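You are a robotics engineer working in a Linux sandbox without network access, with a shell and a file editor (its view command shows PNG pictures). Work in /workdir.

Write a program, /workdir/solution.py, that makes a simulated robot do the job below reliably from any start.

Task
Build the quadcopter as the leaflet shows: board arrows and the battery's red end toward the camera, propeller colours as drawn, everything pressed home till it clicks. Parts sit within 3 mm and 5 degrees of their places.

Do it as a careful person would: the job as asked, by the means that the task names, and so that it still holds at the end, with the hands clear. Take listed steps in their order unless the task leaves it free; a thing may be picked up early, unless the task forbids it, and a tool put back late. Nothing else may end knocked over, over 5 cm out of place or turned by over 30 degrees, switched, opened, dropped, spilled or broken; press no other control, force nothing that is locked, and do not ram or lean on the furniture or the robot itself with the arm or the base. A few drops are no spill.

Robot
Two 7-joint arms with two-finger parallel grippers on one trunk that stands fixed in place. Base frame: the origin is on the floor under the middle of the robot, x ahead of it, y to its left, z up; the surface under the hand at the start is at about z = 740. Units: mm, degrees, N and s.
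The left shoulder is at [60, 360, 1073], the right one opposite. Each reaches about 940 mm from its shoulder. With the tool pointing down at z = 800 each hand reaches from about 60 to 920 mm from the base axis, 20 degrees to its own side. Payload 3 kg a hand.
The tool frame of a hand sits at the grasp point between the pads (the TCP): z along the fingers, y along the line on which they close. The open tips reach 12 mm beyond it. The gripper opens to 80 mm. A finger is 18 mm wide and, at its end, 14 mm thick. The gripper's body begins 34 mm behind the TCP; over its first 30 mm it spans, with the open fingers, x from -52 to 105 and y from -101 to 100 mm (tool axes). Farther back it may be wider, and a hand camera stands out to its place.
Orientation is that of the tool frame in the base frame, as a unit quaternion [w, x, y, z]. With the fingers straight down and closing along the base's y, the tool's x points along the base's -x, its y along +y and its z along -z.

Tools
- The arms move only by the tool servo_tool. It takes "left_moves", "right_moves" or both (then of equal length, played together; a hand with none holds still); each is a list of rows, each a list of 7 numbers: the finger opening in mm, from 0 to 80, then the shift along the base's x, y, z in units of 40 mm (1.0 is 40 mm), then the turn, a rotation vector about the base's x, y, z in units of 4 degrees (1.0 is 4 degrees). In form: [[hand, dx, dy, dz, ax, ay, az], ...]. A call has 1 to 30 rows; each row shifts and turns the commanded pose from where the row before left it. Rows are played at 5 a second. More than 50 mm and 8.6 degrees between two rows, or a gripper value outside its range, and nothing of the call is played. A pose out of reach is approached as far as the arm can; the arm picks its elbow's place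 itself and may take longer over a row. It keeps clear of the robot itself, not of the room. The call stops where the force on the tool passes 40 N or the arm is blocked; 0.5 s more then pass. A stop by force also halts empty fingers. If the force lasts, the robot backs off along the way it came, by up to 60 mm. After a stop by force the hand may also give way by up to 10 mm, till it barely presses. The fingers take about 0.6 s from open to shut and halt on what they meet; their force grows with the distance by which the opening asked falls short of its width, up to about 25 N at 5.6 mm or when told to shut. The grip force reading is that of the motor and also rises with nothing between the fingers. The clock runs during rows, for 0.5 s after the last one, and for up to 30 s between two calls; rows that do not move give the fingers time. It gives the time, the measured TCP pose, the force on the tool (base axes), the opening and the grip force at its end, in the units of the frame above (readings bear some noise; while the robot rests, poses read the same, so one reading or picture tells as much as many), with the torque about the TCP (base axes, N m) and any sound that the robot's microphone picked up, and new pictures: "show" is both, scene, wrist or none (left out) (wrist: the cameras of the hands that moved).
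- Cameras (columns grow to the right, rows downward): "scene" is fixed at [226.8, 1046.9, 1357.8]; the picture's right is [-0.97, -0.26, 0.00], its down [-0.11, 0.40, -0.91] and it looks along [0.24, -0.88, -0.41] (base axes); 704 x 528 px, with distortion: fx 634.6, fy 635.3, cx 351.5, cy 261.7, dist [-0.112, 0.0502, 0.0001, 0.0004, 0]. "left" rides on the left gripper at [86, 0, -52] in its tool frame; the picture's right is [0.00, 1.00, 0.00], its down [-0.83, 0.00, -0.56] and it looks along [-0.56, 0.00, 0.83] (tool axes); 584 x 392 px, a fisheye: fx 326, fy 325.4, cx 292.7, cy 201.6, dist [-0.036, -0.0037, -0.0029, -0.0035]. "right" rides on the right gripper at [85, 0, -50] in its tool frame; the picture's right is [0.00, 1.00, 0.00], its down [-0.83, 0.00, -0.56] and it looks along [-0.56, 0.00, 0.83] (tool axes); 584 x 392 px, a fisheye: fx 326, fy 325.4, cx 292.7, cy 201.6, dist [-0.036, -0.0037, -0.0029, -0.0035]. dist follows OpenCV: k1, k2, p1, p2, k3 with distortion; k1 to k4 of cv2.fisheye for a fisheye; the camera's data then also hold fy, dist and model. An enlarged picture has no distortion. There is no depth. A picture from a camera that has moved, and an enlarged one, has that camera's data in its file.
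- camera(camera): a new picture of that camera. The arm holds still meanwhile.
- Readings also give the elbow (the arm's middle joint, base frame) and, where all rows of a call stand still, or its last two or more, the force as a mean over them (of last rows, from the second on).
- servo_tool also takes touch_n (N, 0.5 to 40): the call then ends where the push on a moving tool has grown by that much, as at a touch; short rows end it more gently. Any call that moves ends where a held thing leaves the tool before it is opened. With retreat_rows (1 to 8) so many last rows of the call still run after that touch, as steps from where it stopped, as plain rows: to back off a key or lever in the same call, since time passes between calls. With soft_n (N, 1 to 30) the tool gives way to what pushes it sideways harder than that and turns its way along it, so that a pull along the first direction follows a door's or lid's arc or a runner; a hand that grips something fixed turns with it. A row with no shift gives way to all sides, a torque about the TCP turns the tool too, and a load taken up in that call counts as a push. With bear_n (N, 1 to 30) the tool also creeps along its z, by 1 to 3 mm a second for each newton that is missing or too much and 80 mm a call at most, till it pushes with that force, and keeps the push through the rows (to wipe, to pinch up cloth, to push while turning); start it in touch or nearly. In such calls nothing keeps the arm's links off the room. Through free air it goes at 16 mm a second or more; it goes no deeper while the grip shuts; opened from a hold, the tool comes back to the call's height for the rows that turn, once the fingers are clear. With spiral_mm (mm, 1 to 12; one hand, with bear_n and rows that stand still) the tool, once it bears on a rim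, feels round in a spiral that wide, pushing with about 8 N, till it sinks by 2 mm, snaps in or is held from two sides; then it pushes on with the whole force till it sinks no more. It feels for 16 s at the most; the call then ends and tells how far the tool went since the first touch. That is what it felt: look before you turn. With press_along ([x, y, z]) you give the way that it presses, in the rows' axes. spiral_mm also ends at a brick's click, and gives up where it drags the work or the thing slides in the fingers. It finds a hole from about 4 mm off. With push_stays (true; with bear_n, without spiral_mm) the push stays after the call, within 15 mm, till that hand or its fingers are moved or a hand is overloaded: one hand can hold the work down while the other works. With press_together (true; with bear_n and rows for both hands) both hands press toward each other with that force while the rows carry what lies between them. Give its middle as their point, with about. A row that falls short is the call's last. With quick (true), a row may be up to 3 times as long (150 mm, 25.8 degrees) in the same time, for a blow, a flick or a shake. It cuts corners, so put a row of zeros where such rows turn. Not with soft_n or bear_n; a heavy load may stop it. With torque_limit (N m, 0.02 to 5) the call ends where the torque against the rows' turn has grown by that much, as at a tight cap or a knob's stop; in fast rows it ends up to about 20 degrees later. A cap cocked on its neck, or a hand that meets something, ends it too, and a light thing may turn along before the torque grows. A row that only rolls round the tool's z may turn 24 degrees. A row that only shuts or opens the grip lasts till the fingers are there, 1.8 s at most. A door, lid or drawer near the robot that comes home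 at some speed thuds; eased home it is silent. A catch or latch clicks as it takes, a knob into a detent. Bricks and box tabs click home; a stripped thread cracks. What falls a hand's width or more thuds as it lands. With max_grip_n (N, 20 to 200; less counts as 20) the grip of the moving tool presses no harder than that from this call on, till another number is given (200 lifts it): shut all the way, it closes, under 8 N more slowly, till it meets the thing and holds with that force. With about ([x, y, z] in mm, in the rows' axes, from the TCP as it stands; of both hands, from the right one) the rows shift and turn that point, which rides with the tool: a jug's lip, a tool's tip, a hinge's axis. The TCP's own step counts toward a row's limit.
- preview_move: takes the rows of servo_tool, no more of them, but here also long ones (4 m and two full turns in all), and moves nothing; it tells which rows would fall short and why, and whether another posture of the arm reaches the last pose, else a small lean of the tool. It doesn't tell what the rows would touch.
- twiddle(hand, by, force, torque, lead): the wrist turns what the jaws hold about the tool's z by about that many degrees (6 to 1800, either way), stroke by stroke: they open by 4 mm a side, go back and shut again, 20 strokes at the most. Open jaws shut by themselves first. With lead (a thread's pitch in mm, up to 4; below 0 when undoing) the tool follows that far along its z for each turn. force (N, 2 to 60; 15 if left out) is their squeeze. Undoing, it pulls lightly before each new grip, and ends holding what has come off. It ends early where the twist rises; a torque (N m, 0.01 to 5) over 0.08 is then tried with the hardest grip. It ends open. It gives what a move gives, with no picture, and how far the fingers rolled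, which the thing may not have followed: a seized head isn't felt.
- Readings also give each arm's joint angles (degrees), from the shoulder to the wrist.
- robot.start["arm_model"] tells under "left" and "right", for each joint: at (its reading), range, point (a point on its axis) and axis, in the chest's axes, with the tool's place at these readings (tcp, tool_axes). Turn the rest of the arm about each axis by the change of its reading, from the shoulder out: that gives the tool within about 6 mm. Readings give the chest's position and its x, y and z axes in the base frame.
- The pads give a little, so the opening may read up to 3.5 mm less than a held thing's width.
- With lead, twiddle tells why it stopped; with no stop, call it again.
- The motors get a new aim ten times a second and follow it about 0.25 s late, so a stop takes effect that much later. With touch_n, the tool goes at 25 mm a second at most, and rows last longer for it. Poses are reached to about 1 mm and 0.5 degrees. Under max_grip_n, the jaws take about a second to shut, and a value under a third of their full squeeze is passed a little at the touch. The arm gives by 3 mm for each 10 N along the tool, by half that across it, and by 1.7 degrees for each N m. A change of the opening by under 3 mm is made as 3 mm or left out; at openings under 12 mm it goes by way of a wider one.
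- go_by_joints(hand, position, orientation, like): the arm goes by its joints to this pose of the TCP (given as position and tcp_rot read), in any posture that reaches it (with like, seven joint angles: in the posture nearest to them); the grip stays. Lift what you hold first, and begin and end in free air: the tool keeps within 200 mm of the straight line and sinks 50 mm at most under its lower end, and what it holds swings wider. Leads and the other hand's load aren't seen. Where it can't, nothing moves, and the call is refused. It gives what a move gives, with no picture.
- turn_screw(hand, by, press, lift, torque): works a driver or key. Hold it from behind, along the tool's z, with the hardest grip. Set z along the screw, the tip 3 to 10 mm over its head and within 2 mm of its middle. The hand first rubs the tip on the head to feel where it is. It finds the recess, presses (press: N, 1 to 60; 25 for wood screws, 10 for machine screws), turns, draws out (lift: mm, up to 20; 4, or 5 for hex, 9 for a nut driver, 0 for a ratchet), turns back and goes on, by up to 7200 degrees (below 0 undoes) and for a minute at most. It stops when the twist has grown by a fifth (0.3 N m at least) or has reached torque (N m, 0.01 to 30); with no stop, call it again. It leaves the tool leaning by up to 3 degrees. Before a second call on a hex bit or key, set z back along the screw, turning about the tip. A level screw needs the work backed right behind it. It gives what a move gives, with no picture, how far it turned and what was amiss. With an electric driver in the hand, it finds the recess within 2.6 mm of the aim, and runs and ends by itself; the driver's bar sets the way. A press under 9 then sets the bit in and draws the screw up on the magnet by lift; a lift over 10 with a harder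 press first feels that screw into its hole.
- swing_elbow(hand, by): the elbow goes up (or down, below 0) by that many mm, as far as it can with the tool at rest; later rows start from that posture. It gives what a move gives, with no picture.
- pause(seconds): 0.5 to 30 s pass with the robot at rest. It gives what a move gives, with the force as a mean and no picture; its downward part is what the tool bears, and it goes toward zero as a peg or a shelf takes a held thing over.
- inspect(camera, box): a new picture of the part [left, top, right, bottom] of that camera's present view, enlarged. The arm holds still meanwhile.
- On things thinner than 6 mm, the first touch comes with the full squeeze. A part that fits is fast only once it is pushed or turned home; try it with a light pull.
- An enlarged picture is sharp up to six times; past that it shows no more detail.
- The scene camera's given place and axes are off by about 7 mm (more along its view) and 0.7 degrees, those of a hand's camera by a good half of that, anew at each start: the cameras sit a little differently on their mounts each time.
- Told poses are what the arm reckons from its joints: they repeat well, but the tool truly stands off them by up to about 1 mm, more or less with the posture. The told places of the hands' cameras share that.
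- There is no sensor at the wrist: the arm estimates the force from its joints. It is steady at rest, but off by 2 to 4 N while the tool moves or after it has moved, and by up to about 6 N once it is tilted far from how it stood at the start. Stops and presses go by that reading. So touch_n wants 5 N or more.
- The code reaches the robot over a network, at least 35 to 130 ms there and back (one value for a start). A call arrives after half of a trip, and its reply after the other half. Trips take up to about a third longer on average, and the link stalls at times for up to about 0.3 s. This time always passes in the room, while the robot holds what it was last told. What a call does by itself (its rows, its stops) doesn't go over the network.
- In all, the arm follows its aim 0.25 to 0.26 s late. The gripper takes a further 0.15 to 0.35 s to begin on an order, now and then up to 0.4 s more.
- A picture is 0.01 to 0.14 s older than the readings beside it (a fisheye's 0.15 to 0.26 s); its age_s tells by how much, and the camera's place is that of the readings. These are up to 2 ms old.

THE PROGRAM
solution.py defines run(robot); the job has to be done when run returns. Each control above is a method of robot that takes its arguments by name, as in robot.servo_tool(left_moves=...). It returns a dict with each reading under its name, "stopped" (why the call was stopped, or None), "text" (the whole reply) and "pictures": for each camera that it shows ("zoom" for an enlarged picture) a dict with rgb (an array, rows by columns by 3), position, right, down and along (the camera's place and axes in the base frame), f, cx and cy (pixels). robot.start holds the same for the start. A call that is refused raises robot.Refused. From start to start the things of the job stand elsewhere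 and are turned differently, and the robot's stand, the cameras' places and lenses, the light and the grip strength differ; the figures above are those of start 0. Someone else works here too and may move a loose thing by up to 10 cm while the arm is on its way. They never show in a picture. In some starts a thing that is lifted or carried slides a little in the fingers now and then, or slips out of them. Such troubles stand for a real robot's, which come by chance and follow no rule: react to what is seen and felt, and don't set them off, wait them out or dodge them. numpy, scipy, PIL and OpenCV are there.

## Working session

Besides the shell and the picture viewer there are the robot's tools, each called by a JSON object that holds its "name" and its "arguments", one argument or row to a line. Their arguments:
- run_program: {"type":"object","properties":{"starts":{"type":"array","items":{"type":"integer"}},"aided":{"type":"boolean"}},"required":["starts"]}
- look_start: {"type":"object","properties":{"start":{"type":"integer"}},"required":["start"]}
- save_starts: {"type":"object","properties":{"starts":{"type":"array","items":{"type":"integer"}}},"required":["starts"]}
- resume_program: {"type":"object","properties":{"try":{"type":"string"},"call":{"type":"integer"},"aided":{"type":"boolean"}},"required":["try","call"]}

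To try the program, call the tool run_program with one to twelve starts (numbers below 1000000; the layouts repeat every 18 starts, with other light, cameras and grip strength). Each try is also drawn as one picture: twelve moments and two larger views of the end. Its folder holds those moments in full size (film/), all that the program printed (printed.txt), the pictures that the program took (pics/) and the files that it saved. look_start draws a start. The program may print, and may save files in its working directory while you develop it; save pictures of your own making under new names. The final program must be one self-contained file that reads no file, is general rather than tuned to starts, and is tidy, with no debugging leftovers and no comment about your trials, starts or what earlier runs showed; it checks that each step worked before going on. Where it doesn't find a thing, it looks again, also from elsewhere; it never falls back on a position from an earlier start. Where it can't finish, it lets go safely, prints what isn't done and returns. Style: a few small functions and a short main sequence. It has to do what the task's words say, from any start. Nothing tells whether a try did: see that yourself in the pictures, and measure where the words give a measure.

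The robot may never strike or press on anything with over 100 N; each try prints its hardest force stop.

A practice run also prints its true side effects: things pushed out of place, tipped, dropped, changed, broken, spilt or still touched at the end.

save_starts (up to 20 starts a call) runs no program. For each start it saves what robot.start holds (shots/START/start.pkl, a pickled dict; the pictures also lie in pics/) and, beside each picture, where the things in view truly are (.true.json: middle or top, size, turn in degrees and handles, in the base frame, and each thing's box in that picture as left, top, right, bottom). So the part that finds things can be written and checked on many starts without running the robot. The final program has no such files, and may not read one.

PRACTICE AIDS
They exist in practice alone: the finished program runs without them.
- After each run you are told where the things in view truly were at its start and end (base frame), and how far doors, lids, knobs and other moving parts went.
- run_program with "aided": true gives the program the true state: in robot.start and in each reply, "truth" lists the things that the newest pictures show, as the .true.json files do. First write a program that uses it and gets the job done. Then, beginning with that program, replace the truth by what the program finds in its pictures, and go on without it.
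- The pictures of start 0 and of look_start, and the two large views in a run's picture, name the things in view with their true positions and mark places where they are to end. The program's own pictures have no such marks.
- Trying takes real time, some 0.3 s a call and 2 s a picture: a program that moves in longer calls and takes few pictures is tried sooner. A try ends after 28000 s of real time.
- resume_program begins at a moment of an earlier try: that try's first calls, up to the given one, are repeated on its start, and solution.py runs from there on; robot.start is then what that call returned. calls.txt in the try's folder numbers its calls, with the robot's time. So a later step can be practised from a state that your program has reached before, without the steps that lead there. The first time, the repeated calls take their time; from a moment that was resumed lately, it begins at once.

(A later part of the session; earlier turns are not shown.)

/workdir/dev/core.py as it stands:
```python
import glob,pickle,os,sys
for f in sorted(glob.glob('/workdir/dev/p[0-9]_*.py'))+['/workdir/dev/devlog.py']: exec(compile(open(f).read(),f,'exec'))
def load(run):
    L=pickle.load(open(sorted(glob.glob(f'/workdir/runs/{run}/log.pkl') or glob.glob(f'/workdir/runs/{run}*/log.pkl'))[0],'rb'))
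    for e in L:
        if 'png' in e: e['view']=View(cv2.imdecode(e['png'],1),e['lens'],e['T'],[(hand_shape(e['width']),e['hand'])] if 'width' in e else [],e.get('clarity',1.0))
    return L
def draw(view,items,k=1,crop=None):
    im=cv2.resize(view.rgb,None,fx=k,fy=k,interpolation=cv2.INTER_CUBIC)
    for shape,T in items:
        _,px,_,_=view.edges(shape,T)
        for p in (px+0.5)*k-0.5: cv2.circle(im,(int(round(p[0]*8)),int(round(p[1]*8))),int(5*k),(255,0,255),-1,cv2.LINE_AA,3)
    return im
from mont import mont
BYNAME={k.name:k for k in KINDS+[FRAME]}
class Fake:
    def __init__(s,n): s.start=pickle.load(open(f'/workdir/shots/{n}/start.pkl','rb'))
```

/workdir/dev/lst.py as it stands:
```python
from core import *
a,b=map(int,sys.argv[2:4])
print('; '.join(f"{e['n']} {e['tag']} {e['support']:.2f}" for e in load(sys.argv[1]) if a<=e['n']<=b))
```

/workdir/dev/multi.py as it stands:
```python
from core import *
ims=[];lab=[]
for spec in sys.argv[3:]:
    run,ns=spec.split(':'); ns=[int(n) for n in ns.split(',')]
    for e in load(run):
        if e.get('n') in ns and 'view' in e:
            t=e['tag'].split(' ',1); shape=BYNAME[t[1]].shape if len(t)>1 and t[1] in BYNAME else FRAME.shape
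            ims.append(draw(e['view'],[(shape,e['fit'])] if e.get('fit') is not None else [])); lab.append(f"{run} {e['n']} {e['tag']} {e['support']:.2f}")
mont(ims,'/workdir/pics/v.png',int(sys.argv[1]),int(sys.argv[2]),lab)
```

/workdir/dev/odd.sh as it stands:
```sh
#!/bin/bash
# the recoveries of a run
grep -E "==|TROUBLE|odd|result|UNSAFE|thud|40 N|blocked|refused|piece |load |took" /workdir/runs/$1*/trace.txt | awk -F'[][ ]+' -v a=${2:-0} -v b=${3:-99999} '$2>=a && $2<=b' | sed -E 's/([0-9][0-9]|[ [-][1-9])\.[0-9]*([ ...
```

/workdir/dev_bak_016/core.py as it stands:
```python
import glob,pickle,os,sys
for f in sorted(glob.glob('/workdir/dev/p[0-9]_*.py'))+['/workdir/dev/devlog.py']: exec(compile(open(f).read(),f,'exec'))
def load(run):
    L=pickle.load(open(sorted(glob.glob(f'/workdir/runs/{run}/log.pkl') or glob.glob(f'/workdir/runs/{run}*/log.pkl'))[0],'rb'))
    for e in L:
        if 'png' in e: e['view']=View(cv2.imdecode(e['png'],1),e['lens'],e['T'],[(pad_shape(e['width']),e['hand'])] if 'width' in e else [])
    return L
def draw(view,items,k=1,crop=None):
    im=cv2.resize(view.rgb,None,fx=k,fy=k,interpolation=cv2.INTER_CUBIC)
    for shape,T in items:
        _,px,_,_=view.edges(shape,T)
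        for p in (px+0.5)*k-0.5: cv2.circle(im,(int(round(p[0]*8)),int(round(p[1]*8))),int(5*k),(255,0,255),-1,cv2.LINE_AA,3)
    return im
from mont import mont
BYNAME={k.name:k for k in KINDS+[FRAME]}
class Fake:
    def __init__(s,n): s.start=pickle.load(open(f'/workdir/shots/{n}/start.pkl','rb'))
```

```bash
cd /workdir/dev; cat p7_skills.py p8_main.py
```

```text
# ---------------------------------------------------------------- looking closely

def around(shape, T, margin):
    return np.vstack([apply(T, shape.corners) + step for step in margin * np.r_[np.eye(3), -np.eye(3)]])


def see_frame(bench, arm, *blockers):
    """Measures the frame again."""
    points = around(bench.built, bench.frame, 8)
    shown = ~arm.view([(hand_shape(arm.width), arm.T)]).hidden(points)
    view = arm.picture(points[shown] if shown.any() else None, blockers)
    slack = [3, 3, 0.7, 0.2, 0.2, 2]
    T, support = refine([view], bench.built, bench.frame, slack, (3, 2, 1.2, 0.7, 0.5))
    if support < 0.68:
        other = locate(view, bench.built, turned(bench.frame, FRAME.shape, range(-9, 10, 3)), 25, slack, detail=1.0)
        T, support = max((T, support), other, key=lambda fit: fit[1])
    note("frame", view, support, T, bench.frame, arm)  #dev
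    if support < 0.56:
        raise Astray("the frame has moved", bench.frame[:3, 3])
    bench.frame = T


def see_piece(bench, arm, piece):
    """Measures a loose piece again."""
    view = arm.picture(around(piece.kind.shape, piece.T, 14), [(bench.built, bench.frame)])
    T, support = identify(view, piece.kind, apply(piece.T, piece.kind.patch[:3]), 13, piece.T, rests=piece.rests)
    note("piece " + piece.kind.name, view, support, T, piece.T, arm)  #dev
    if support < 0.6:
        raise Astray("the " + piece.kind.name + " has moved", piece.T[:3, 3])
    piece.T = T @ pose(yaw=heading(T[:3, :2].T @ piece.T[:3, 0])) if piece.kind is MOTOR else T


def check_hold(grasp):
    if grasp.arm.width < 1.5:
        raise Astray("the " + grasp.piece.kind.name + " is not in the fingers", grasp.arm.T[:3, 3])


def see_load(grasp):
    """Measures how the piece sits in the fingers."""
    arm, shape = grasp.arm, grasp.piece.kind.shape
    check_hold(grasp)
    view = arm.picture(around(shape, arm.T @ inv(grasp.G), 8))
    start, slack, spans = arm.T @ inv(grasp.G), [2, 2, 2, 2, 2, 2], (2, 1.2, 0.7, 0.4, 0.25)
    T, support = refine([view], shape, start, slack, spans)
    if support < 0.72:
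        yaws = range(-24, 25, 8) if grasp.piece.kind in (ORANGE, BLUE) else [0]
        guesses = [arm.T @ pose(0.56 * depth, 0, -0.83 * depth, pitch=pitch) @ inv(grasp.G) @ pose(yaw=yaw)
                   for depth in (-6, -3, 0, 3, 6) for pitch in range(-18, 19, 6) for yaw in yaws]
        other = refine([view], shape, locate(view, shape, guesses, 8, slack, False, 3.0)[0], slack, spans)
        T, support = max((T, support), other, key=lambda fit: fit[1])
    note("load " + grasp.piece.kind.name, view, support, T, start, arm)  #dev
    if support < 0.5:
        raise Astray("the " + grasp.piece.kind.name + " sits askew in the fingers", arm.T[:3, 3])
    grasp.G = inv(T) @ arm.T


def see_seat(bench, arm, kind, seat):
    """How far a part stands off its seat (mm, with 0.4 for each degree of lean); infinite if it isn't seen there."""
    place = bench.frame @ seat
    others = assembly([part for part in bench.fitted if part[1] is not seat])
    view = arm.picture(around(kind.shape, place, 12), [(others, bench.frame)])
    T, support = max((refine([view], kind.shape, pose(z=z) @ place, [1, 1, 2, 2, 2, 3], (1.5, 1, 0.7, 0.4))
                      for z in (0, 1.5, 3)), key=lambda fit: fit[1])
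    note("seat " + kind.name, view, support, T, place, arm)  #dev
    if support < 0.66 or facing_right(view, kind, T) < 0:
        return np.inf
    return max(np.linalg.norm((T - place)[:3, 3]), 0.4 * angle(T[:3, 2], place[:3, 2]))


# ---------------------------------------------------------------- looking round

def park(bench, arm):
    if np.linalg.norm((arm.T - arm.rest)[:3, 3]) > 20:
        travel(arm, bench.relief(), arm.rest)


def use(bench, arm):
    """Gets the other arm out of the way."""
    for other in bench.arms:
        if other is not arm:
            park(bench, other)


def zoom_in(arm, kind, spot, shape):
    """An enlarged view of a spot, and the pose and support of a part that rests there."""
    reach = 1.3 * kind.patch[3] + 6 + 20 * (kind is FRAME)
    size = np.linalg.norm(shape.corners - kind.patch[:3], axis=1).max() + reach / 2
    view = arm.picture(spot + np.r_[ring(size, -12), ring(size, 25)])
    T, support = identify(view, kind, spot, reach, shape=shape)
    note("spot " + kind.name, view, support, T, T, arm, spot=spot)  #dev
    return view, T, support


def circle(bench, arm, point, sides):
    """Brings the camera to face a point from these sides, (yaw, pitch) pairs, as far as it can; halts at each."""
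    relief = bench.relief()
    for yaw, pitch in sides:
        poses = [arm.facing(point, heading(point - arm.shoulder) + arm.sign * yaw * share, pitch + lean, 250)
                 for share in (1, 0.7, 0.4) for lean in (0, 10, -10, -20, 20)]
        stand = next((T for T in poses if arm.ease(T) > 12 and relief.cost(arm, T, 69) < 100), None)
        if stand is not None:
            travel(arm, relief, stand)
            yield stand


def examine(bench, arm, kind, spot, view):
    """Looks at a doubtful spot from more sides, for a piece that may have tumbled."""
    bench.examined.append((kind, spot))
    size, views = kind.shape.radius + kind.patch[3] + 20, [view]
    for _ in circle(bench, arm, spot, [(70, -5), (-85, -5)]):
        views.append(arm.picture(spot + np.r_[ring(size, -12), ring(size, 35)]))
    T, support = recognise(views, kind, spot) if len(views) > 1 else (None, 0)
    for view in views: note("odd " + kind.name, view, support, T, T, arm, spot=spot)  #dev
    if support > 0.68 and not bench.claimed(apply(T, kind.patch[:3]), kind.colour):
        bench.loose.append(Piece(kind, T, [pose(z=-TABLE) @ T]))


def scan(bench, arm):
    """Looks from where the arm stands for whatever is missing.  Gives the chart of that view."""
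    view = arm.picture()
    note("survey", view, 0, None, None, arm)  #dev
    chart, doubts = Chart(view), []
    for spot in chart.spots(FRAME)[:3]:
        if bench.frame is None:
            _, T, support = zoom_in(arm, FRAME, spot, bench.built)
            bench.frame = T if support > 0.58 else None
    for kind in KINDS if bench.frame is not None and arm.calibrated else []:
        spots = sorted(chart.spots(kind), key=lambda spot: kind is AERIAL and bench.covers(spot))
        spots, enough = (spot for spot in spots if not bench.claimed(spot, kind.colour)), len(doubts) + 3
        while bench.missing(kind) > 0 and len(doubts) < enough and (spot := next(spots, None)) is not None:
            view, T, support = zoom_in(arm, kind, spot, kind.shape)
            needed = 0.68 if bench.mat is None else 0.78 if np.linalg.norm(spot - bench.frame[:3, 3]) > 135 else np.inf
            if support > needed and not bench.claimed(apply(T, kind.patch[:3]), kind.colour):
                bench.loose.append(Piece(kind, T))
            else:
                doubts.append((-support, kind, spot, view))
    for _, kind, spot, view in cheapest(doubts, 6) if bench.mat is not None else []:
        if bench.missing(kind) > 0 and not any(other is kind and np.linalg.norm(seen - spot) < 20 for other, seen in bench.examined):
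            examine(bench, arm, kind, spot, view)
    return chart


def stands(bench, arm, offset=0):
    """Poses high over the arm's own half of the table."""
    x = (600 if bench.frame is None else bench.frame[0, 3]) - offset
    near, far = np.clip([x - 130, x + 40], 380, 680)
    return [pose(a, arm.sign * (b + offset) - 15, 1085, 0, pitch)
            for a, b, pitch in [(far, 40, 12), (near, 40, 25), (near, 290, 25), (far, 290, 12)]]


def survey(bench, arm, offset=0, done=lambda: False):
    """Scans from one stand after the other.  Gives the charts."""
    charts = []
    for stand in stands(bench, arm, offset):
        if not done():
            use(bench, arm)
            travel(arm, bench.relief(), stand, opening=80)
            charts.append(scan(bench, arm))
    return charts


def seek(bench, done):
    """Surveys with one arm and the other, then from other stands, till done."""
    for offset, arm in itertools.product((0, 70), bench.arms):
        survey(bench, arm, offset, done)
        bench.examined = []
    return done()


def calibrate(bench, arm):
    """Finds how the camera really sits on the hand, and how clear it is, from four views of the frame."""
    middle, told, seen, shares = apply(bench.frame, [0, 0, DECK]), [], [], []
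    use(bench, arm)
    for _ in circle(bench, arm, middle, [(0, 15), (70, 0), (-10, -15), (-85, 0)]):
        view = arm.picture(around(FRAME.shape, bench.frame, 22))
        guesses = [shift(depth * unit(middle - view.eye)) @ T for depth in (0, -8, 8, -16, 16)
                   for T in turned(bench.frame, FRAME.shape, (0, -3, 3))]
        start = search([view], FRAME.shape, guesses, 28, 1.0)[0][1]
        T, support = refine([view], FRAME.shape, start, [15, 15, 15, 3, 3, 3], (4, 3, 2, 1.2, 0.7, 0.4))
        note("calib", view, support, T, bench.frame, arm)  #dev
        if support > 0.6:
            told.append(view.T @ inv(arm.correction))
            seen.append(inv(view.T) @ T)
            shares.append(support * arm.clarity)
    marks = np.array([(x, y, 22) for x, y in CUPS] + [(0, 0, 120)])
    level = pose(*bench.frame[:2, 3], TABLE, heading(bench.frame[:3, 0]))

    def misfit(v):
        frame = level @ pose(*v[6:])
        return np.r_[np.ravel([apply(a @ twist(v[:6]) @ b, marks) - apply(frame, marks) for a, b in zip(told, seen)]),
                     2 * v[8], 0.05 * v[:3]]

    fit = least_squares(misfit, np.zeros(10), loss="soft_l1", f_scale=0.7, x_scale=[1, 1, 1, .005, .005, .005, 1, 1, 1, .5])
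    trace("calibrated", arm.side, len(seen), fit.x * [1, 1, 1, 57.3, 57.3, 57.3, 1, 1, 1, 1], np.std(fit.fun))  #dev
    if len(seen) < 3 or np.std(fit.fun) > 0.8:
        raise Astray("the frame did not hold still", middle)
    arm.correction, arm.calibrated, arm.clarity = twist(fit.x[:6]), True, (np.mean(shares) / 0.8) ** 0.7
    bench.frame = level @ pose(*fit.x[6:])


def look_round(bench):
    """Finds the frame, sets the cameras right by it, and maps the pieces and their surroundings."""
    charts = []
    if not seek(bench, lambda: bench.frame is not None):
        raise Astray("the frame is nowhere to be seen", [550, 0])
    for arm in bench.arms:
        if not arm.calibrated:
            calibrate(bench, arm)
        charts += survey(bench, arm)
    bench.mat, bench.ground, wall = read_ground(charts)
    for arm in bench.arms:
        arm.room = np.clip(min([y for y in arm.sign * wall if y > 0], default=700) - 130, 400, 560)
    seek(bench, lambda: not any(map(bench.missing, KINDS)))


# ---------------------------------------------------------------- handling

def take(bench, grasp):
    """Picks a piece up.  Tells False, and leaves it, if a close look shows that this grasp won't do."""
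    arm, piece = grasp.arm, grasp.piece
    use(bench, arm)
    travel(arm, bench.relief(), pose(z=45) @ piece.T @ grasp.G, opening=grasp.width + PLAY)
    expected = piece.T @ grasp.G
    bench.loose.remove(piece)
    see_piece(bench, arm, piece)
    goal = piece.T @ grasp.G
    if np.linalg.norm(untwist(inv(goal) @ expected) * [1, 1, 2, 30, 30, 30]) > 6:
        bench.loose.append(piece)
        return False
    if arm.settle(pose(z=28) @ goal) and arm.move(pose(z=7) @ goal, stride=4, touch_n=9):
        arm.move(goal, stride=1.8, touch_n=9)
    if (arm.T - goal)[2, 3] > 2.5:
        bench.flops.append((arm, goal))
        raise Astray("something is in the way of the fingers", goal[:3, 3])
    arm.grip(0)
    grasp.G = inv(piece.T) @ arm.T
    bench.held = grasp
    arm.move(pose(z=18) @ arm.aim, stride=6)
    trace("   took", arm.width, grasp.width)  #dev
    check_hold(grasp)
    return True


def carry(bench, grasp, goal):
    travel(grasp.arm, bench.relief(), goal, grasp.load())
    check_hold(grasp)


def release(bench, grasp):
    grasp.arm.grip(grasp.arm.width + 9)
    bench.held = None
    grasp.arm.move(pose(z=45) @ grasp.arm.aim, stride=12)


def set_down(bench, grasp, T):
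    """Puts the held piece on the table."""
    carry(bench, grasp, pose(z=15) @ T @ grasp.G)
    with suppress(Astray):
        see_load(grasp)
    grasp.arm.move(pose(z=-2) @ T @ grasp.G, stride=2, touch_n=6)
    release(bench, grasp)


def line_up(bench, grasp, seat):
    """Brings the held piece to just over its seat.  Gives the hand's pose for the piece being home."""
    arm, kind = grasp.arm, grasp.piece.kind
    for height in (kind.entry + 6, kind.entry + 2):
        see_load(grasp)
        see_frame(bench, arm, (kind.shape, arm.T @ inv(grasp.G)))
        goal = bench.frame @ seat @ grasp.G
        arm.settle(pose(z=height) @ goal)
    return goal


def lower(bench, grasp, goal):
    """Lowers the held piece gently, and feels for the way in where it catches.  Tells whether it went in."""
    arm = grasp.arm
    arm.ref = goal  #dev
    arm.move(pose(z=-1) @ goal, stride=1.4, touch_n=6)
    check_hold(grasp)
    for coax, height in ((arm.bear, 2), (arm.feel, 2.9)):
        if (arm.T - goal)[2, 3] > height and not bench.clicked():
            coax()
            check_hold(grasp)
    if np.linalg.norm((goal - arm.T)[:2, 3]) > 2:
        arm.bear(6, (goal - arm.T)[:2, 3])      # takes the frame back to where it was
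    if (arm.T - goal)[2, 3] < 2.9 or bench.clicked():
        return True
    arm.move(pose(z=grasp.piece.kind.entry + 8) @ arm.aim, stride=3)
    return False


def put_in(bench, grasp, seat):
    """Brings the held piece into its seat and lets it go."""
    arm, kind = grasp.arm, grasp.piece.kind
    carry(bench, grasp, pose(z=kind.entry + 20) @ bench.frame @ seat @ grasp.G)
    bench.tried = kind, seat
    for other in bench.arms:
        other.sounds = ""
    if not any(lower(bench, grasp, line_up(bench, grasp, seat)) for _ in range(3)):
        bench.flops.append((arm, arm.T))
        raise Astray("the " + kind.name + " does not go in", arm.T[:3, 3])
    with suppress(Astray):      # the frame may hang askew on the part
        see_frame(bench, arm, (kind.shape, arm.T @ inv(grasp.G)))
    if np.linalg.norm((bench.frame @ seat @ grasp.G - arm.T)[:2, 3]) > 4:
        raise Astray("the frame has moved", bench.frame[:3, 3])
    release(bench, grasp)
    arm.ref = None  #dev
    see_frame(bench, arm, (kind.shape, bench.frame @ seat))
    if see_seat(bench, arm, kind, seat) > 4:
        arm.grip(0)
        bench.held = grasp      # it may have clung to a finger
        raise Astray("the " + kind.name + " is not in its seat", arm.T[:3, 3])
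    bench.record(bench.fitted + [(kind, seat)])


def press_home(bench, kind, seat):
    """Presses a seated part with the finger tips, harder and harder till it clicks.  The green board has no
    catch, so it is measured instead.  A part that twice does not go home counts as loose again."""
    _, arm, goal = plan_press(bench, kind, seat)
    place = inv(bench.frame) @ goal
    trace("press", arm.side, round(_), desc(goal))  #dev
    use(bench, arm)
    travel(arm, bench.relief(), pose(z=16) @ goal, opening=9)
    see_frame(bench, arm)
    goal = bench.frame @ place
    arm.settle(pose(z=10) @ goal)
    arm.ref = goal  #dev
    arm.move(pose(z=-1) @ goal, stride=2, touch_n=6)
    bench.flops.append((arm, goal))
    for force in (15, 23, 30) if kind is GREEN else (15, 23, 30, 35):
        if not bench.clicked() and (arm.T - goal)[2, 3] < 6:
            arm.press(force)
    arm.move(pose(z=1) @ arm.T, stride=6)
    arm.move(pose(z=45) @ arm.T, stride=12)
    arm.ref = None  #dev
    see_frame(bench, arm)
    trace("result", kind.name, "clicked", bench.clicked(), 0, 0)  #dev
    if not (bench.clicked() or kind is GREEN and see_seat(bench, arm, kind, seat) < 2.5):
        if len(bench.flops) > 1:
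            bench.record(bench.fitted[:-1])
        raise Astray("the " + kind.name + " has not clicked home", goal[:3, 3])
    bench.pressed, bench.flops = True, []


def nudge(bench, piece):
    """Pushes a piece that the fingers can't get round into the open."""
    cost, arm, start, end = plan_nudge(bench, piece)
    trace("== nudge", piece.kind.name, cost, arm and (arm.side, desc(start), desc(end)))  #dev
    if cost == np.inf:
        raise Astray("the " + piece.kind.name + " is out of reach", piece.T[:3, 3])
    use(bench, arm)
    travel(arm, bench.relief(), pose(z=35) @ start, opening=0)
    bench.flops.append((arm, start))
    bench.loose.remove(piece)
    arm.move(start, stride=3, touch_n=8)
    arm.move(end @ inv(start) @ arm.aim, stride=3, touch_n=10)
    arm.move(pose(*(start - end)[:2, 3] / 10, 40) @ arm.aim, stride=8)
    look_again(bench, end[:2, 3])


def advance(bench):
    """Puts the easiest piece of the present step in, or where it can be taken for that."""
    plans = [(*plan_direct(bench, piece, seat), piece, seat) for kind, seat in bench.steps()[0]
             for piece in bench.loose if piece.kind is kind]
    if not plans:
        raise Astray("the " + bench.steps()[0][0][0].name + " is nowhere to be seen", bench.frame[:3, 3])
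    cost, grasp, turned_seat, piece, seat = min(plans, key=lambda plan: plan[0])
    tipped, detour = piece.kind.lean(piece.T) > 17, [np.inf]
    if cost > (150 if piece.kind is AERIAL else 60):
        detour = plan_righting(bench, piece) if tipped else plan_relay(bench, piece, seat)
    if detour[0] < cost:
        _, grasp, T = detour
        trace("== right" if tipped else "== relay", piece.kind.name, round(detour[0]), grasp.arm.side, desc(piece.T @ grasp.G), desc(T @ grasp.G), "lean", round(piece.kind.lean(piece.T)), round(piece.kind.lean(T)))  #dev
        if take(bench, grasp):
            set_down(bench, grasp, T)
            look_again(bench, T[:2, 3]) if tipped else bench.loose.append(Piece(piece.kind, T))
    elif grasp is None:
        nudge(bench, piece)
    else:
        trace("==", piece.kind.name, round(cost), grasp.arm.side, desc(piece.T @ grasp.G), desc(bench.frame @ turned_seat @ grasp.G))  #dev
        if take(bench, grasp):
            put_in(bench, grasp, turned_seat)


# ---------------------------------------------------------------- when something goes wrong

def free_hands(bench):
    """Lifts the hands clear, and lays a piece that is still held on a bare part of the mat."""
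    grasp = bench.held
    for arm in bench.arms:
        if arm.T[2, 3] < TABLE + 120:
            arm.move(pose(z=35) @ arm.aim, stride=8)
    if grasp is not None and grasp.arm.width > 2.5:
        relief = bench.relief()
        grasp.width = grasp.arm.width + 1
        places = [laid_at(grasp.piece, spot, yaw) for spot in free_spots(bench, relief, grasp.piece.kind.shape.radius + 18)[:25]
                  for yaw in range(0, 360, 45)]
        set_down(bench, grasp, min(places, key=lambda T: grasp.cost(relief, T) + np.linalg.norm((T - grasp.arm.T)[:2, 3]) / 10))
    bench.held = None
    return grasp.arm.T[:2, 3] if grasp else None


def look_again(bench, near):
    """Checks what lay near a place and finds what is missing, from close by first."""
    relief, spot = bench.relief(), np.r_[near, TABLE]
    options = [(arm, arm.facing(spot, heading(spot - arm.shoulder) + turn, pitch, 300))
               for arm in bench.arms for turn in (0, -40, 40) for pitch in (20, 8, -5)]
    arm, stand = min(options, key=lambda option: relief.cost(*option, 69) - option[1][0, 2] * 30
                     + np.linalg.norm((option[1] - option[0].T)[:3, 3]) / 10)
    use(bench, arm)
    travel(arm, relief, stand, opening=80)
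    bench.examined = []
    for piece in [piece for piece in bench.loose if np.linalg.norm(piece.T[:2, 3] - near) < 110]:
        try:
            see_piece(bench, arm, piece)
        except Astray:
            bench.loose.remove(piece)
    try:
        if np.linalg.norm(bench.frame[:2, 3] - near) < 200:
            see_frame(bench, arm)
            if bench.tried and bench.missing(bench.tried[0]) > 0 and see_seat(bench, arm, *bench.tried) < 4:
                bench.record(bench.fitted + [bench.tried])
    except Astray:
        bench.frame = None
    scan(bench, arm)
    if not seek(bench, lambda: bench.frame is not None and not any(map(bench.missing, KINDS))) and bench.frame is None:
        raise Astray("the frame is nowhere to be seen", near)


def recover(bench, near):
    laid = free_hands(bench)
    look_again(bench, near if laid is None else laid)


# ---------------------------------------------------------------- the job

def build(bench, patience=20):
    """Works through the leaflet, and looks again whenever something goes wrong."""
    near = None
    for _ in range(250):
        try:
            if bench.mat is None or bench.frame is None:
                bench.frame = None
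                look_round(bench)
            elif near is not None:
                recover(bench, near)
            elif not bench.pressed:
                press_home(bench, *bench.fitted[-1])
            elif bench.steps():
                save_state(bench)  #dev
                advance(bench)
            near = None
        except (Astray, bench.arms[0].robot.Refused) as trouble:
            print("Trouble:", trouble)
            near, patience = getattr(trouble, "near", np.array([550, 0])), patience - 1
            trace("TROUBLE", trouble, near)  #dev
            if patience < 0:
                return


def finish(bench):
    """Lays down what is still held, parks the hands and tells what is not done."""
    with suppress(Astray):
        free_hands(bench)
    for arm in bench.arms:
        with suppress(Astray):
            park(bench, arm)
    undone = [kind.name + " not fitted" for step in bench.steps() for kind, _ in step]
    undone += [] if bench.pressed else [bench.fitted[-1][0].name + " not pressed home"]
    print("Not done: " + ", ".join(undone) if undone else "The quadcopter is built.")


def run(robot):
    bench = Bench([Arm(robot, "left"), Arm(robot, "right")])
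    for arm in bench.arms:
        arm.move(pose(*arm.T[:2, 3], 1120), arm.rest)
    leaflet(robot)  #dev
    try:
        build(bench)
    finally:
        finish(bench)
```

```bash
cd /workdir/dev; cat devlog.py; cat e10.py; cat e12.py; cat det.sh; cat res.sh; sed -n 535,546p ../runs/028_start45/calls.txt | cut -c1-250; python3 lst.py 028_start45 535 550
```

```text
# ---- development logging
import pickle as _pk, time as _time
np.set_printoptions(precision=2, suppress=True, linewidth=170)
DEBUG=False; LOG=[]; SPY=[None]
def desc(T): return np.r_[T[:3,3],Rotation.from_matrix(T[:3,:3]).as_euler('ZXY',degrees=True)[[0,2,1]]]
class Spy:
    def __init__(s,r): s._r=r; s.start=r.start; s.Refused=r.Refused; s.n=0; s.truth={}; s.clock=0; s.note(r.start); SPY[0]=s
    def note(s,rep):
        if rep.get('truth'): s.truth=rep['truth']
        s.clock=rep.get('clock',s.clock)
    def __getattr__(s,name):
        f=getattr(s._r,name)
        def g(**k):
            rep=f(**k); s.n+=1; s.note(rep)
            return rep
        return g
def trace(*a):
    if SPY[0] is None: return print(*a)
    with open('trace.txt','a') as f: print(f'[{SPY[0].n:3d} {SPY[0].clock:5.0f}s]',*a,file=f)
def tell(arm,reply,miss,limits):
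    ref=getattr(arm,'ref',None)
    if reply['stopped'] or reply.get('heard') or 'bear_n' in limits or ref is not None or np.linalg.norm(miss[:3])>2:
        extra=[l for l in reply['text'].split('\n') if not l.startswith(('left','right','chest','clock','stops so far'))]
        trace('   ',arm.side[0],{k:v for k,v in limits.items() if k!='press_along'},'d',(arm.T-ref)[:3,3] if ref is not None else '', 'miss',miss[:3],'F',arm.force,'w',arm.width,extra)
def note(tag,view,support,T,start,arm,**k):
    if tag!='survey': trace('  ',tag,round(support,2),'' if T is None else desc(T) if start is T else desc(inv(start)@T))
    LOG.append(dict(tag=tag,n=SPY[0].n,png=cv2.imencode('.jpg',view.rgb,[cv2.IMWRITE_JPEG_QUALITY,97])[1],lens={a:b for a,b in view.lens.items() if a!='rgb'},T=view.T,fit=T,start=start,support=support,hand=arm.T,width=arm.width,side=arm.side,clarity=view.clarity,**k))
def savelog(): _pk.dump(LOG,open('log.pkl','wb'))
def from_truth(bench,things):
    K={'green':GREEN,'purple':PURPLE,'black':CAMERA,'yellow':BATTERY,'red':CANOPY,'white':AERIAL,'orange':ORANGE,'blue':BLUE}
    for t in things:
        n=t['name']; x,y,z=t['centre']
        if 'frame' in n: bench.frame=pose(x,y,740,t['yaw'])@pose(4); continue
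        k=MOTOR if n=='quadcopter motor' else K.get(n.split()[0])
        if k is None or 'peg' in n or 'leaflet' in n: continue
        T=pose(x,y,round(t['foot_top_z'][0]),t['yaw'])
        if k is CAMERA: T=T@pose(-5.5)
        if k is AERIAL: T=pose(x,y,747.2,t["yaw"]-97,85.3)@pose(z=-35.1)
        bench.loose.append(Piece(k,T))
def shot_truth(s):
    import json; T={}
    for c in ['scene','left','right']:
        for t in json.load(open(f'/workdir/shots/{s}/pics/000_{c}.true.json'))['things']: T[(t['name'],tuple(t['centre']))]=t
    return list(T.values())
MOST=4
def save_state(b):
    A=[{k:v for k,v in a.__dict__.items() if k!='robot'} for a in b.arms]
    _pk.dump(dict(arms=A,frame=b.frame,fitted=[(k.name,S) for k,S in b.fitted],loose=[(p.kind.name,p.T,p.rests) for p in b.loose],mat=np.packbits(b.mat),ground=cv2.imencode('.png',np.uint16(b.ground))[1]),open(f'state_{SPY[0].n}.pkl','wb'))
def load_state(robot,path):
    d=_pk.load(open(path,'rb')); K={k.name:k for k in KINDS}; arms=[]
    for a in d['arms']: arm=Arm.__new__(Arm); arm.__dict__.update(a); arm.robot=robot; arm.clarity=a.get('clarity',1.0); arm.rest=pose(430,380*arm.sign,1130); arms.append(arm)
    b=Bench(arms); b.frame=d['frame']; b.loose=[Piece(K[n],*r) for n,*r in d['loose']]; b.mat=np.unpackbits(d['mat'])[:550*850].reshape(550,850)>0; b.ground=np.float32(cv2.imdecode(d['ground'],-1))
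    b.record([(K[n],S) for n,S in d['fitted']]); b.pressed=True
    return b


def leaflet(robot):
    p=robot.start['pictures']['scene']; v=View(p['rgb'],p,camera_pose(p))
    px=np.clip(v.project([(x,y,z) for x,z in((860,740),(1150,1010)) for y in(-300,330)]),0,[704,528])
    robot.inspect(camera='scene',box=[int(a) for a in np.r_[px.min(0),px.max(0)]])
final_run=run
build.__defaults__=(8,)
def run(robot):
    try: final_run(Spy(robot))
    finally: savelog(); print('cpu',round(_time.process_time()))


# drops every piece once on purpose (practice only)
DROPPED={}; TRIES={}
_put_in=put_in; _advance=advance
def put_in(bench,grasp,seat):
    key=sum(map(len,bench.steps)); arm=grasp.arm
    if key in DROPPED or grasp.piece.kind.name not in WHICH: return _put_in(bench,grasp,seat)
    DROPPED[key]=1; rng=np.random.default_rng(int(bench.frame[0,3]*100)+key); relief=bench.relief(); mode=MODES[(key+int(arm.lens['f']*10))%len(MODES)]
    for _ in range(400):
        if mode=='frame':
            xy=apply(bench.frame,[rng.uniform(-95,95),rng.uniform(-95,95),0])[:2]
            if relief.under(xy,6)<745: continue
            T=pose(*xy,740)@pose(*-(bench.frame@seat@grasp.G)[:3,3])@bench.frame@seat@grasp.G; T=turned(T,grasp.piece.kind.shape,[rng.uniform(-40,40)])[0]; gap=rng.uniform(12,30)
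        else:
            spots=free_spots(bench,relief,50)
            if not spots: spots=free_spots(bench,relief,30)
            T=pose(*spots[rng.integers(min(len(spots),25))],740,rng.uniform(0,360),rng.choice([-1,1])*rng.uniform(45,85)); gap=rng.uniform(40,110)
        T=pose(z=gap-relief.clearance(arm_points(arm,T,hand_points(80),grasp.load()),6))@T
        if arm.ease(T)>15 and arm.ease(pose(z=40)@T)>15: break
    trace('== DROP',grasp.piece.kind.name,mode,desc(T))
    carry(bench,grasp,T)
    if mode=='frame': arm.grip(arm.width+14)
    else: arm.play([pose(0,0,0,0)@arm.aim@pose(0,0,0,0,0,k*3) for k in (1,2,3,2,1,0)],arm.width+25)
    arm.move(pose(z=30)@arm.aim); arm.grip(0)
    raise Astray('test drop',T[:3,3])
def advance(bench):
    key=sum(map(len,bench.steps)); TRIES[key]=TRIES.get(key,0)+1
    lost=not any(p.kind is k for p in bench.loose for k,_ in bench.seats())
    if TRIES[key]>7 or lost:
        k=bench.seats()[0][0]; trace('== GIVE UP',k.name,'lost' if lost else ''); print('give up',k.name)
        bench.seats().pop(0); bench.loose=[p for p in bench.loose if p.kind is not k or k is MOTOR or k in (ORANGE,BLUE)]
        if k is GREEN: bench.steps[1]=[(PURPLE,pose(30,0,DECK))]
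        return
    _advance(bench)
WHICH=[k.name for k in KINDS]; MODES=['frame','tumble']
final_run=run
build.__defaults__=(70,)
def leaflet(robot): pass
def run(robot):
    try: final_run(Spy(robot))
    finally: savelog(); print('cpu',round(_time.process_time()))
#!/bin/bash
# det.sh RUN a b : detailed but short trace
awk -F'[][ ]+' -v a=$2 -v b=$3 '$2>=a && $2<=b' /workdir/runs/$1*/trace.txt | grep -vE "^\[[ 0-9]+s\] +[lr] \{\} d .* \[\]$" | sed -E 's/\[.stopped in row [0-9]+ \([a-z ]*\): (.{0,38}).*/\1/; s/miss \[[^]]*\]//; s/(\.[0-9])[0-9]/\1/g; s/  +/ /g; s/\[ /[/g; s/ [0-9]+s\]/]/; s/ \[\]$//' | cut -c1-140
#!/bin/bash
# res.sh RUN CALL [patience] [parts]: build a solution that goes on from a saved state
cat > e11.py <<F


class Enough(BaseException): pass
_advance=advance
def run(robot):
    global advance
    robot=Spy(robot); robot.n=$2; b=load_state(robot,'/workdir/runs/$1/state_$2.pkl'); goal=len(b.fitted)+${4:-99}
    def advance(bench):
        if len(bench.fitted)>=goal: raise Enough()
        _advance(bench)
    try:
        with suppress(Enough): build(b,${3:-1})
        finish(b)
    finally: savelog()
F
./mk.sh e11.py
535 875.3 s inspect
536 876.9 s servo_tool
537 878.9 s servo_tool
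538 880.5 s servo_tool
539 881.6 s servo_tool
540 883.2 s servo_tool
541 884.5 s servo_tool
542 886.3 s servo_tool
543 889.6 s servo_tool
544 889.6 s camera
545 889.9 s inspect
546 893.8 s servo_tool
535 piece orange propeller 0.87; 544 survey 0.00; 545 spot orange propeller 0.37; 549 odd orange propeller 0.79; 549 odd orange propeller 0.79; 549 odd orange propeller 0.79
```

```bash
cd /workdir/dev; grep -E "^\[(54[0-9]) " ../runs/028_start45/trace.txt | cut -c1-420; python3 multi.py 3 500 028_start45:535,544,545,549; ./odd.sh 028_start45 560 760 | cut -c1-160 | head -50
```

```text
[540   883s]    took 13.9 15.0
[541   884s]     l {} d  miss [-170.16  133.48  -17.67] F [-2.5  0.6  2.7] w 0.0 ['stopped in row 4 (left hand): the held thing left the tool; the commanded pose is now the measured one']
[541   884s] TROUBLE the hand was stopped on its way [538.8 162.9]
[545   890s]    spot orange propeller 0.37 [553.47 198.47 751.98  44.8    0.02  -0.  ]
[549   899s]    odd orange propeller 0.79 [556.11 195.43 758.51 142.93  89.39  74.39]
[549   899s]    odd orange propeller 0.79 [556.11 195.43 758.51 142.93  89.39  74.39]
[549   899s]    odd orange propeller 0.79 [556.11 195.43 758.51 142.93  89.39  74.39]
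[549   899s] == orange propeller 24 right [ 507.19 -305.95  779.04  -64.25   12.      0.  ] [408.27  -9.52 791.58  99.83  12.02  -0.1 ]
[560] load orange propeller 0.77 [-0.12 -1 0.63 -0.29 0.11 -0.09]
[563] load orange propeller 0.8 [0.14 0.06 0.16 -0.1 -0. 0.16]
[586] result orange propeller clicked True 0 0
[586] == blue propeller 25 right [559 -293 779 -65 12 0.04] [409 -156 792 99 12 0.01]
[588] piece blue propeller 0.92 [-0.74 -0.14 -0.04 0.05 0.05 0.05]
[594] took 13 15.0
[597] load blue propeller 0.78 [-0.1 -0.62 0.83 -0.23 -0.1 0.3 ]
[600] load blue propeller 0.77 [0.03 -0.01 0.05 0.03 -0.03 -0.1 ]
[620] result blue propeller clicked True 0 0
[620] == nudge orange propeller 24 ('left', array([601.88, 247.52, 765 , -45 , 0. , 0. ]), array([572.19, 217.82, 765 , -45 , 0. , 0. ]))
[632] odd orange propeller 0.87 [527 193 754 -125 -172 26]
[632] == nudge orange propeller 20 ('left', array([529.08, 246.78, 754.59, -0. , 12 , 0. ]), array([529.08, 204.78, 754.59, -0. , 12 , 0. ]))
[644] odd orange propeller 0.84 [530 180 753 -129 -171 25]
[644] == nudge orange propeller 21 ('left', array([532.29, 231.57, 754.59, 180 , -12 , 0. ]), array([532.29, 189.57, 754.59, 180 , -12 , 0. ]))
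[660] odd orange propeller 0.29 [409 -16 766 -54 -42 78]
[664] odd orange propeller 0.85 [532 167 754 -124 -172 26]
[664] == nudge orange propeller 18 ('left', array([519.56, 203.34, 754.59, 22 , 12 , 0. ]), array([535.64, 164.54, 754.59, 22 , 12 , 0. ]))
[676] odd orange propeller 0.31 [409 -10 779 -91 165 4]
[680] odd orange propeller 0.85 [548 140 754 62 171 -28]
[680] == nudge orange propeller 13 ('left', array([592.42, 182.57, 765 , -45 , 0. , 0. ]), array([562.72, 152.87, 765 , -45 , 0. , 0. ]))
[692] odd orange propeller 0.75 [408 -7 776 90 -0.1 -1]
[696] odd orange propeller 0.87 [542 137 753 -103 -173 25]
[696] == right orange propeller 74 left [538 140 765 -129 -16 23] [440 210 784 -60 72 -0. ] lean 154 75
[698] piece orange propeller 0.87 [-0.75 -0.75 -0.58 -0.04 -0.04 -0.05]
[703] took 12 24.433660513144353
[723] UNSAFE left 24 24 28 [465 102 818 -104 14 14] [440 209 799 -60 71 0.08] [87 26 -47 145 -5 10 -54]
[725] load orange propeller 0.75 [0.86 -0.2 -0.09 -0.66 0.66 -2]
[731] == orange propeller 39 left [424 194 755 131 -12 -0.04] [573 -155 792 -99 -12 0.18]
[734] piece orange propeller 0.88 [-1 1 0.02 -0.04 -0.05 0.04]
[741] took 12 15.0
[748] UNSAFE left 1 1 25 [430 178 790 136 -12 -0.08] [572 -155 820 -98 -12 0.13] [143 -34 -123 141 -51 44 -159]
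[749] TROUBLE the hand does not get there [572 -155]
[750] UNSAFE left 0 0 24 [553 -110 851 -115 -12 0.02] [648 -90 769 -3 -12 -0.04] [163 -90 -93 93 -82 76 -39]
[751] TROUBLE the hand does not get there [648 -90]
[752] UNSAFE left 0 0 21 [613 -94 839 -43 -12 0.12] [650 -88 769 -138 -12 -0.04] [163 -91 -94 91 -98 74 33]
[753] UNSAFE left 0 0 22 [623 -92 823 -71 -12 -0.11] [430 380 1130 -0. 0. 0.] [163 -98 -90 87 -98 77 0. ]
```

View /workdir/pics/v.png

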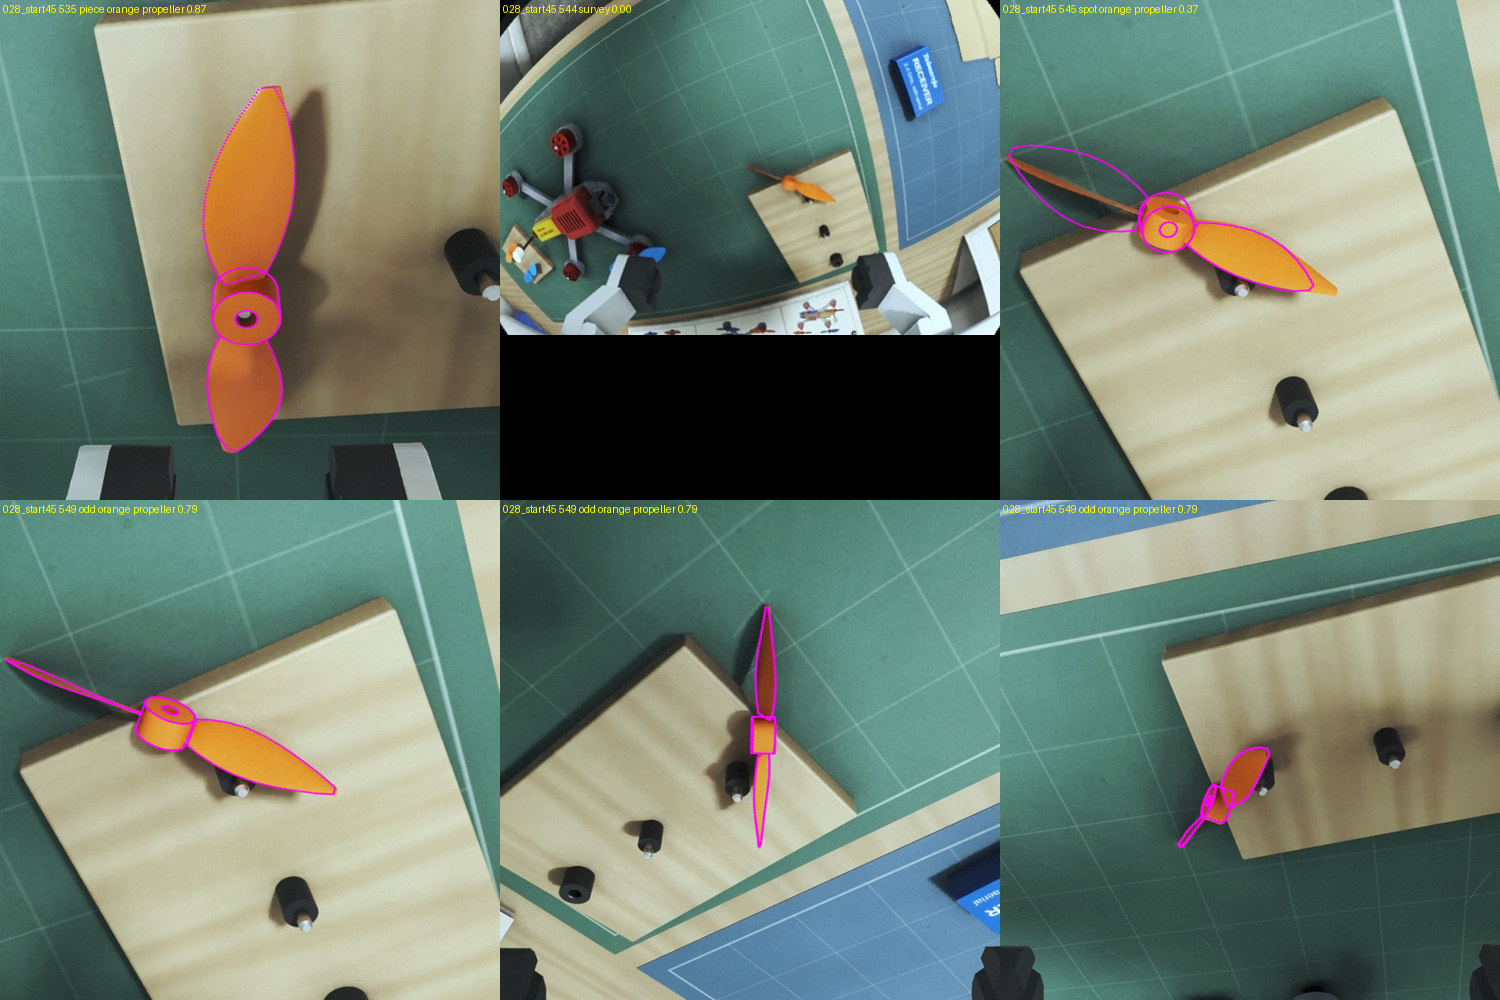

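```bash
cd /workdir/dev; ./det.sh 028_start45 696 760 | cut -c1-200 | head -60; python3 multi.py 3 420 028_start45:632,680,698,725,734
```

```text
[696] odd orange propeller 0.8 [542.5 137.3 753.7 -103.5 -173.9 25.3]
[696] odd orange propeller 0.8 [542.5 137.3 753.7 -103.5 -173.9 25.3]
[696] odd orange propeller 0.8 [542.5 137.3 753.7 -103.5 -173.9 25.3]
[696] == right orange propeller 74 left [538.2 140.1 765.2 -129.7 -16.1 23.0] [440. 210. 784.5 -60. 72. -0. ] lean 154 75
[698] piece orange propeller 0.8 [-0.7 -0.7 -0.5 -0.0 -0.0 -0.0]
[703] took 12.7 24.43660513144353
[706] walk left 3 32 9 [469.9 98.1 812.7 -113.6 4.1 17.7] [67.7 23.5 -23.8 145.2 44.3 -2.2 -110.8] [64.3 22.4 -22.2 146.7 33.1 -3.3 -101.6]
[707] swing left [66.6 23.1 -23.1 145.5 42.2 -2.5 -109.0] [67.6 23.5 -23.7 145.2 44.3 -2.2 -110.8] [0.1 0.5 -0.3]
[708] swing left [65.6 22.8 -22.6 146.0 38.7 -2.8 -106.2] [66. 23. -23. 146. 38.8 -2.8 -106.3] [0.1 0.5 -0.1]
[709] swing left [65.0 22.6 -22.4 146.3 36.2 -3.1 -104.2] [66.1 23. -23. 145.9 38.8 -2.8 -106.3] [0.2 0.1 0. ]
[710] swing left [64.6 22.5 -22.3 146.5 34.4 -3.2 -102.7] [66.1 23. -23. 145.9 38.8 -2.8 -106.3] [0.2 0.1 -0.1]
[711] swing left [64.3 22.4 -22.2 146.7 33.1 -3.3 -101.6] [64.7 22.6 -22.5 146.6 33.6 -3.2 -102.1] [0.3 0.1 0. ]
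[712] walk left 3 30 9 [467.4 100.2 815.7 -109.3 9.4 16.2 ] [86.9 27.7 -42.8 145.7 32.1 4.5 -90.8] [82.9 25.7 -41.2 146.9 17.8 3. -79.5]
[713] swing left [86.4 27.5 -42.5 145.9 30.0 4.0 -89. ] [86.1 27.3 -42.3 145.9 30. 4.1 -89.2] [0.3 0. -0.2]
[714] swing left [85.3 26.9 -42.1 146.2 26.4 3.6 -86.2 ] [85. 26.7 -41.8 146.3 26.4 3.7 -86.5] [0. -0.4 -0.1]
[715] swing left [84.4 26.4 -41.7 146.5 23.2 3.3 -83.7] [84.1 26.3 -41.5 146.5 23.2 3.5 -84. ] [0.1 -0.2 0. ]
[716] swing left [83.6 26.1 -41.4 146.7 20.4 3.1 -81.5] [83.2 25.8 -41.1 146.8 19.9 3.2 -81.5] [-0.1 -0.3 -0.1]
[717] swing left [82.9 25.7 -41.2 146.9 17.8 3. -79.5] [82. 25.3 -40.7 147. 15.9 3. -78.3] [0. -0.2 -0.1]
[718] walk left 2 28 9 [465.1 101.9 818.0 -104.9 14.9 14.8] [94.9 30.7 -51.7 144.9 15.5 11.4 -69.5] [87.1 26.1 -47.8 145.2 -6.1 10.7 -53.6]
[719] swing left [94.2 30.1 -51.3 145.0 13.3 11.0 -68.0] [93.8 29.9 -51.1 145.1 12.2 11. -67.2] [-0.3 -0.5 0. ]
[720] swing left [92.7 29.2 -50.6 145.2 9. 10.8 -64.8] [92.9 29.3 -50.7 145.2 9.6 10.9 -65.2] [-0.1 -0.1 -0.2]
[721] swing left [91.1 28.2 -49.9 145.3 4.4 10.7 -61.5] [91.9 28.7 -50.2 145.3 6.9 10.8 -63.3] [-0.1 -0.1 -0.1]
[722] swing left [89.3 27.2 -49.0 145.3 -0.4 10.6 -57.8] [91. 28.2 -49.8 145.3 4.4 10.7 -61.4] [-0.1 -0.2 0. ]
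[723] swing left [87.1 26.1 -47.8 145.2 -6.1 10.7 -53.6] [87.3 26.2 -47.9 145.3 -5.3 10.7 -54.3] [-0.1 -0.1 0. ]
[723] UNSAFE left 24 24 28 [465.2 102. 818. -104.8 14.9 14.8] [440.1 209.7 799.3 -60.0 71.8 0.0] [87.3 26.2 -47.9 145.3 -5.3 10.7 -54.3]
[725] load orange propeller 0.7 [0.8 -0.2 -0.0 -0.6 0.6 -2.3]
[731] spot orange propeller 0.8 [423.6 194.9 740.1 140.3 0.0 -0.0]
[731] == orange propeller 39 left [424.0 194.5 755.2 131.3 -12. -0.0] [573.4 -155.7 792.0 -99.0 -12.1 0.1]
[734] piece orange propeller 0.8 [-1.3 1.2 0.0 -0.0 -0.0 0.0]
[741] took 12.7 15.0
[741] walk left 0 27 1 [424.4 192.6 773.0 131.4 -12.1 -0.0] [141.2 -38.2 -123.6 141.8 -59.9 45.3 -159.9] [145.7 -34.0 -127.7 142.5 -55.2 41.
[742] swing left [145.7 -34.0 -127.7 142.5 -55.2 41.4 -162.8] [142. -37.5 -124.3 141.9 -59.1 44.6 -160.4] [0.1 -0.2 0.1]
[742] walk left 0 27 1 [424.9 192.4 772.9 131.4 -12.2 -0.0] [142. -37.5 -124.3 141.9 -59.1 44.6 -160.4] [146.8 -33.4 -128.6 142.4 -54.2 40.9
[743] swing left [146.8 -33.4 -128.6 142.4 -54.2 40.9 -163.4 ] [143. -36.6 -125.2 142. -58.1 43.8 -161. ] [-0.1 0.2 -0.2]
[743] walk left 1 27 1 [424.8 192.6 772.7 131.5 -12.2 -0.0] [143. -36.6 -125.2 142. -58.1 43.8 -161. ] [148. -32.5 -129.7 142.6 -53.1 40.1 -
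[744] swing left [148. -32.5 -129.7 142.6 -53.1 40.1 -163.9] [143.7 -35.9 -125.8 142.1 -57.4 43.2 -161.4] [0.2 -0.1 0.1]
[745] walk left 2 26 1 [424.1 193.0 790.5 131.4 -12.1 -0.0] [140.3 -33.5 -121.8 143.4 -54.4 44.2 -163.3] [145.0 -29.6 -126.0 143.9 -49.5 40.
[746] swing left [145.0 -29.6 -126.0 143.9 -49.5 40.7 -166.5] [140.9 -32.9 -122.3 143.6 -53.9 43.6 -163.7] [-0.5 -0.1 0.2]
[747] walk left 1 25 1 [430.8 177.9 790.5 136.8 -12.1 -0.0] [143.4 -34.8 -122.9 140.9 -52.2 44.7 -158.9] [147.9 -30.7 -127.1 141.6 -47.0 41.
[748] swing left [147.9 -30.7 -127.1 141.6 -47.0 41.4 -162.1] [143.9 -34.1 -123.4 141.1 -51.6 44.3 -159.3] [-0.2 0. 0.1]
[748] UNSAFE left 1 1 25 [430.9 178.1 790.6 136.7 -12.2 -0.0] [572.9 -155.3 820.6 -98.8 -12.3 0.1] [143.9 -34.1 -123.4 141.1 -51.6 44.3 -159
[749] TROUBLE the hand does not get there [572.9 -155.3]
[750] UNSAFE left 0 0 24 [553.9 -110.0 851.1 -115.5 -12.4 0.0] [648.9 -90.4 769.5 -3.4 -12.2 -0.0] [163.7 -90.4 -93.9 93.6 -82.8 76.4 -39.1]
[751] TROUBLE the hand does not get there [648.9 -90.4]
[752] UNSAFE left 0 0 21 [613.4 -94.0 839.6 -43.9 -12.4 0.1] [650.3 -88.9 769.5 -138.4 -12.2 -0.0] [163.6 -91. -94.9 91.8 -98. 74.7 33.1]
[753] UNSAFE left 0 0 22 [623.5 -92.5 823.5 -71.4 -12.2 -0.1] [430. 380. 1130. -0. 0. 0.] [163.7 -98.7 -90.4 87.6 -98.5 77. 0. ]
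```

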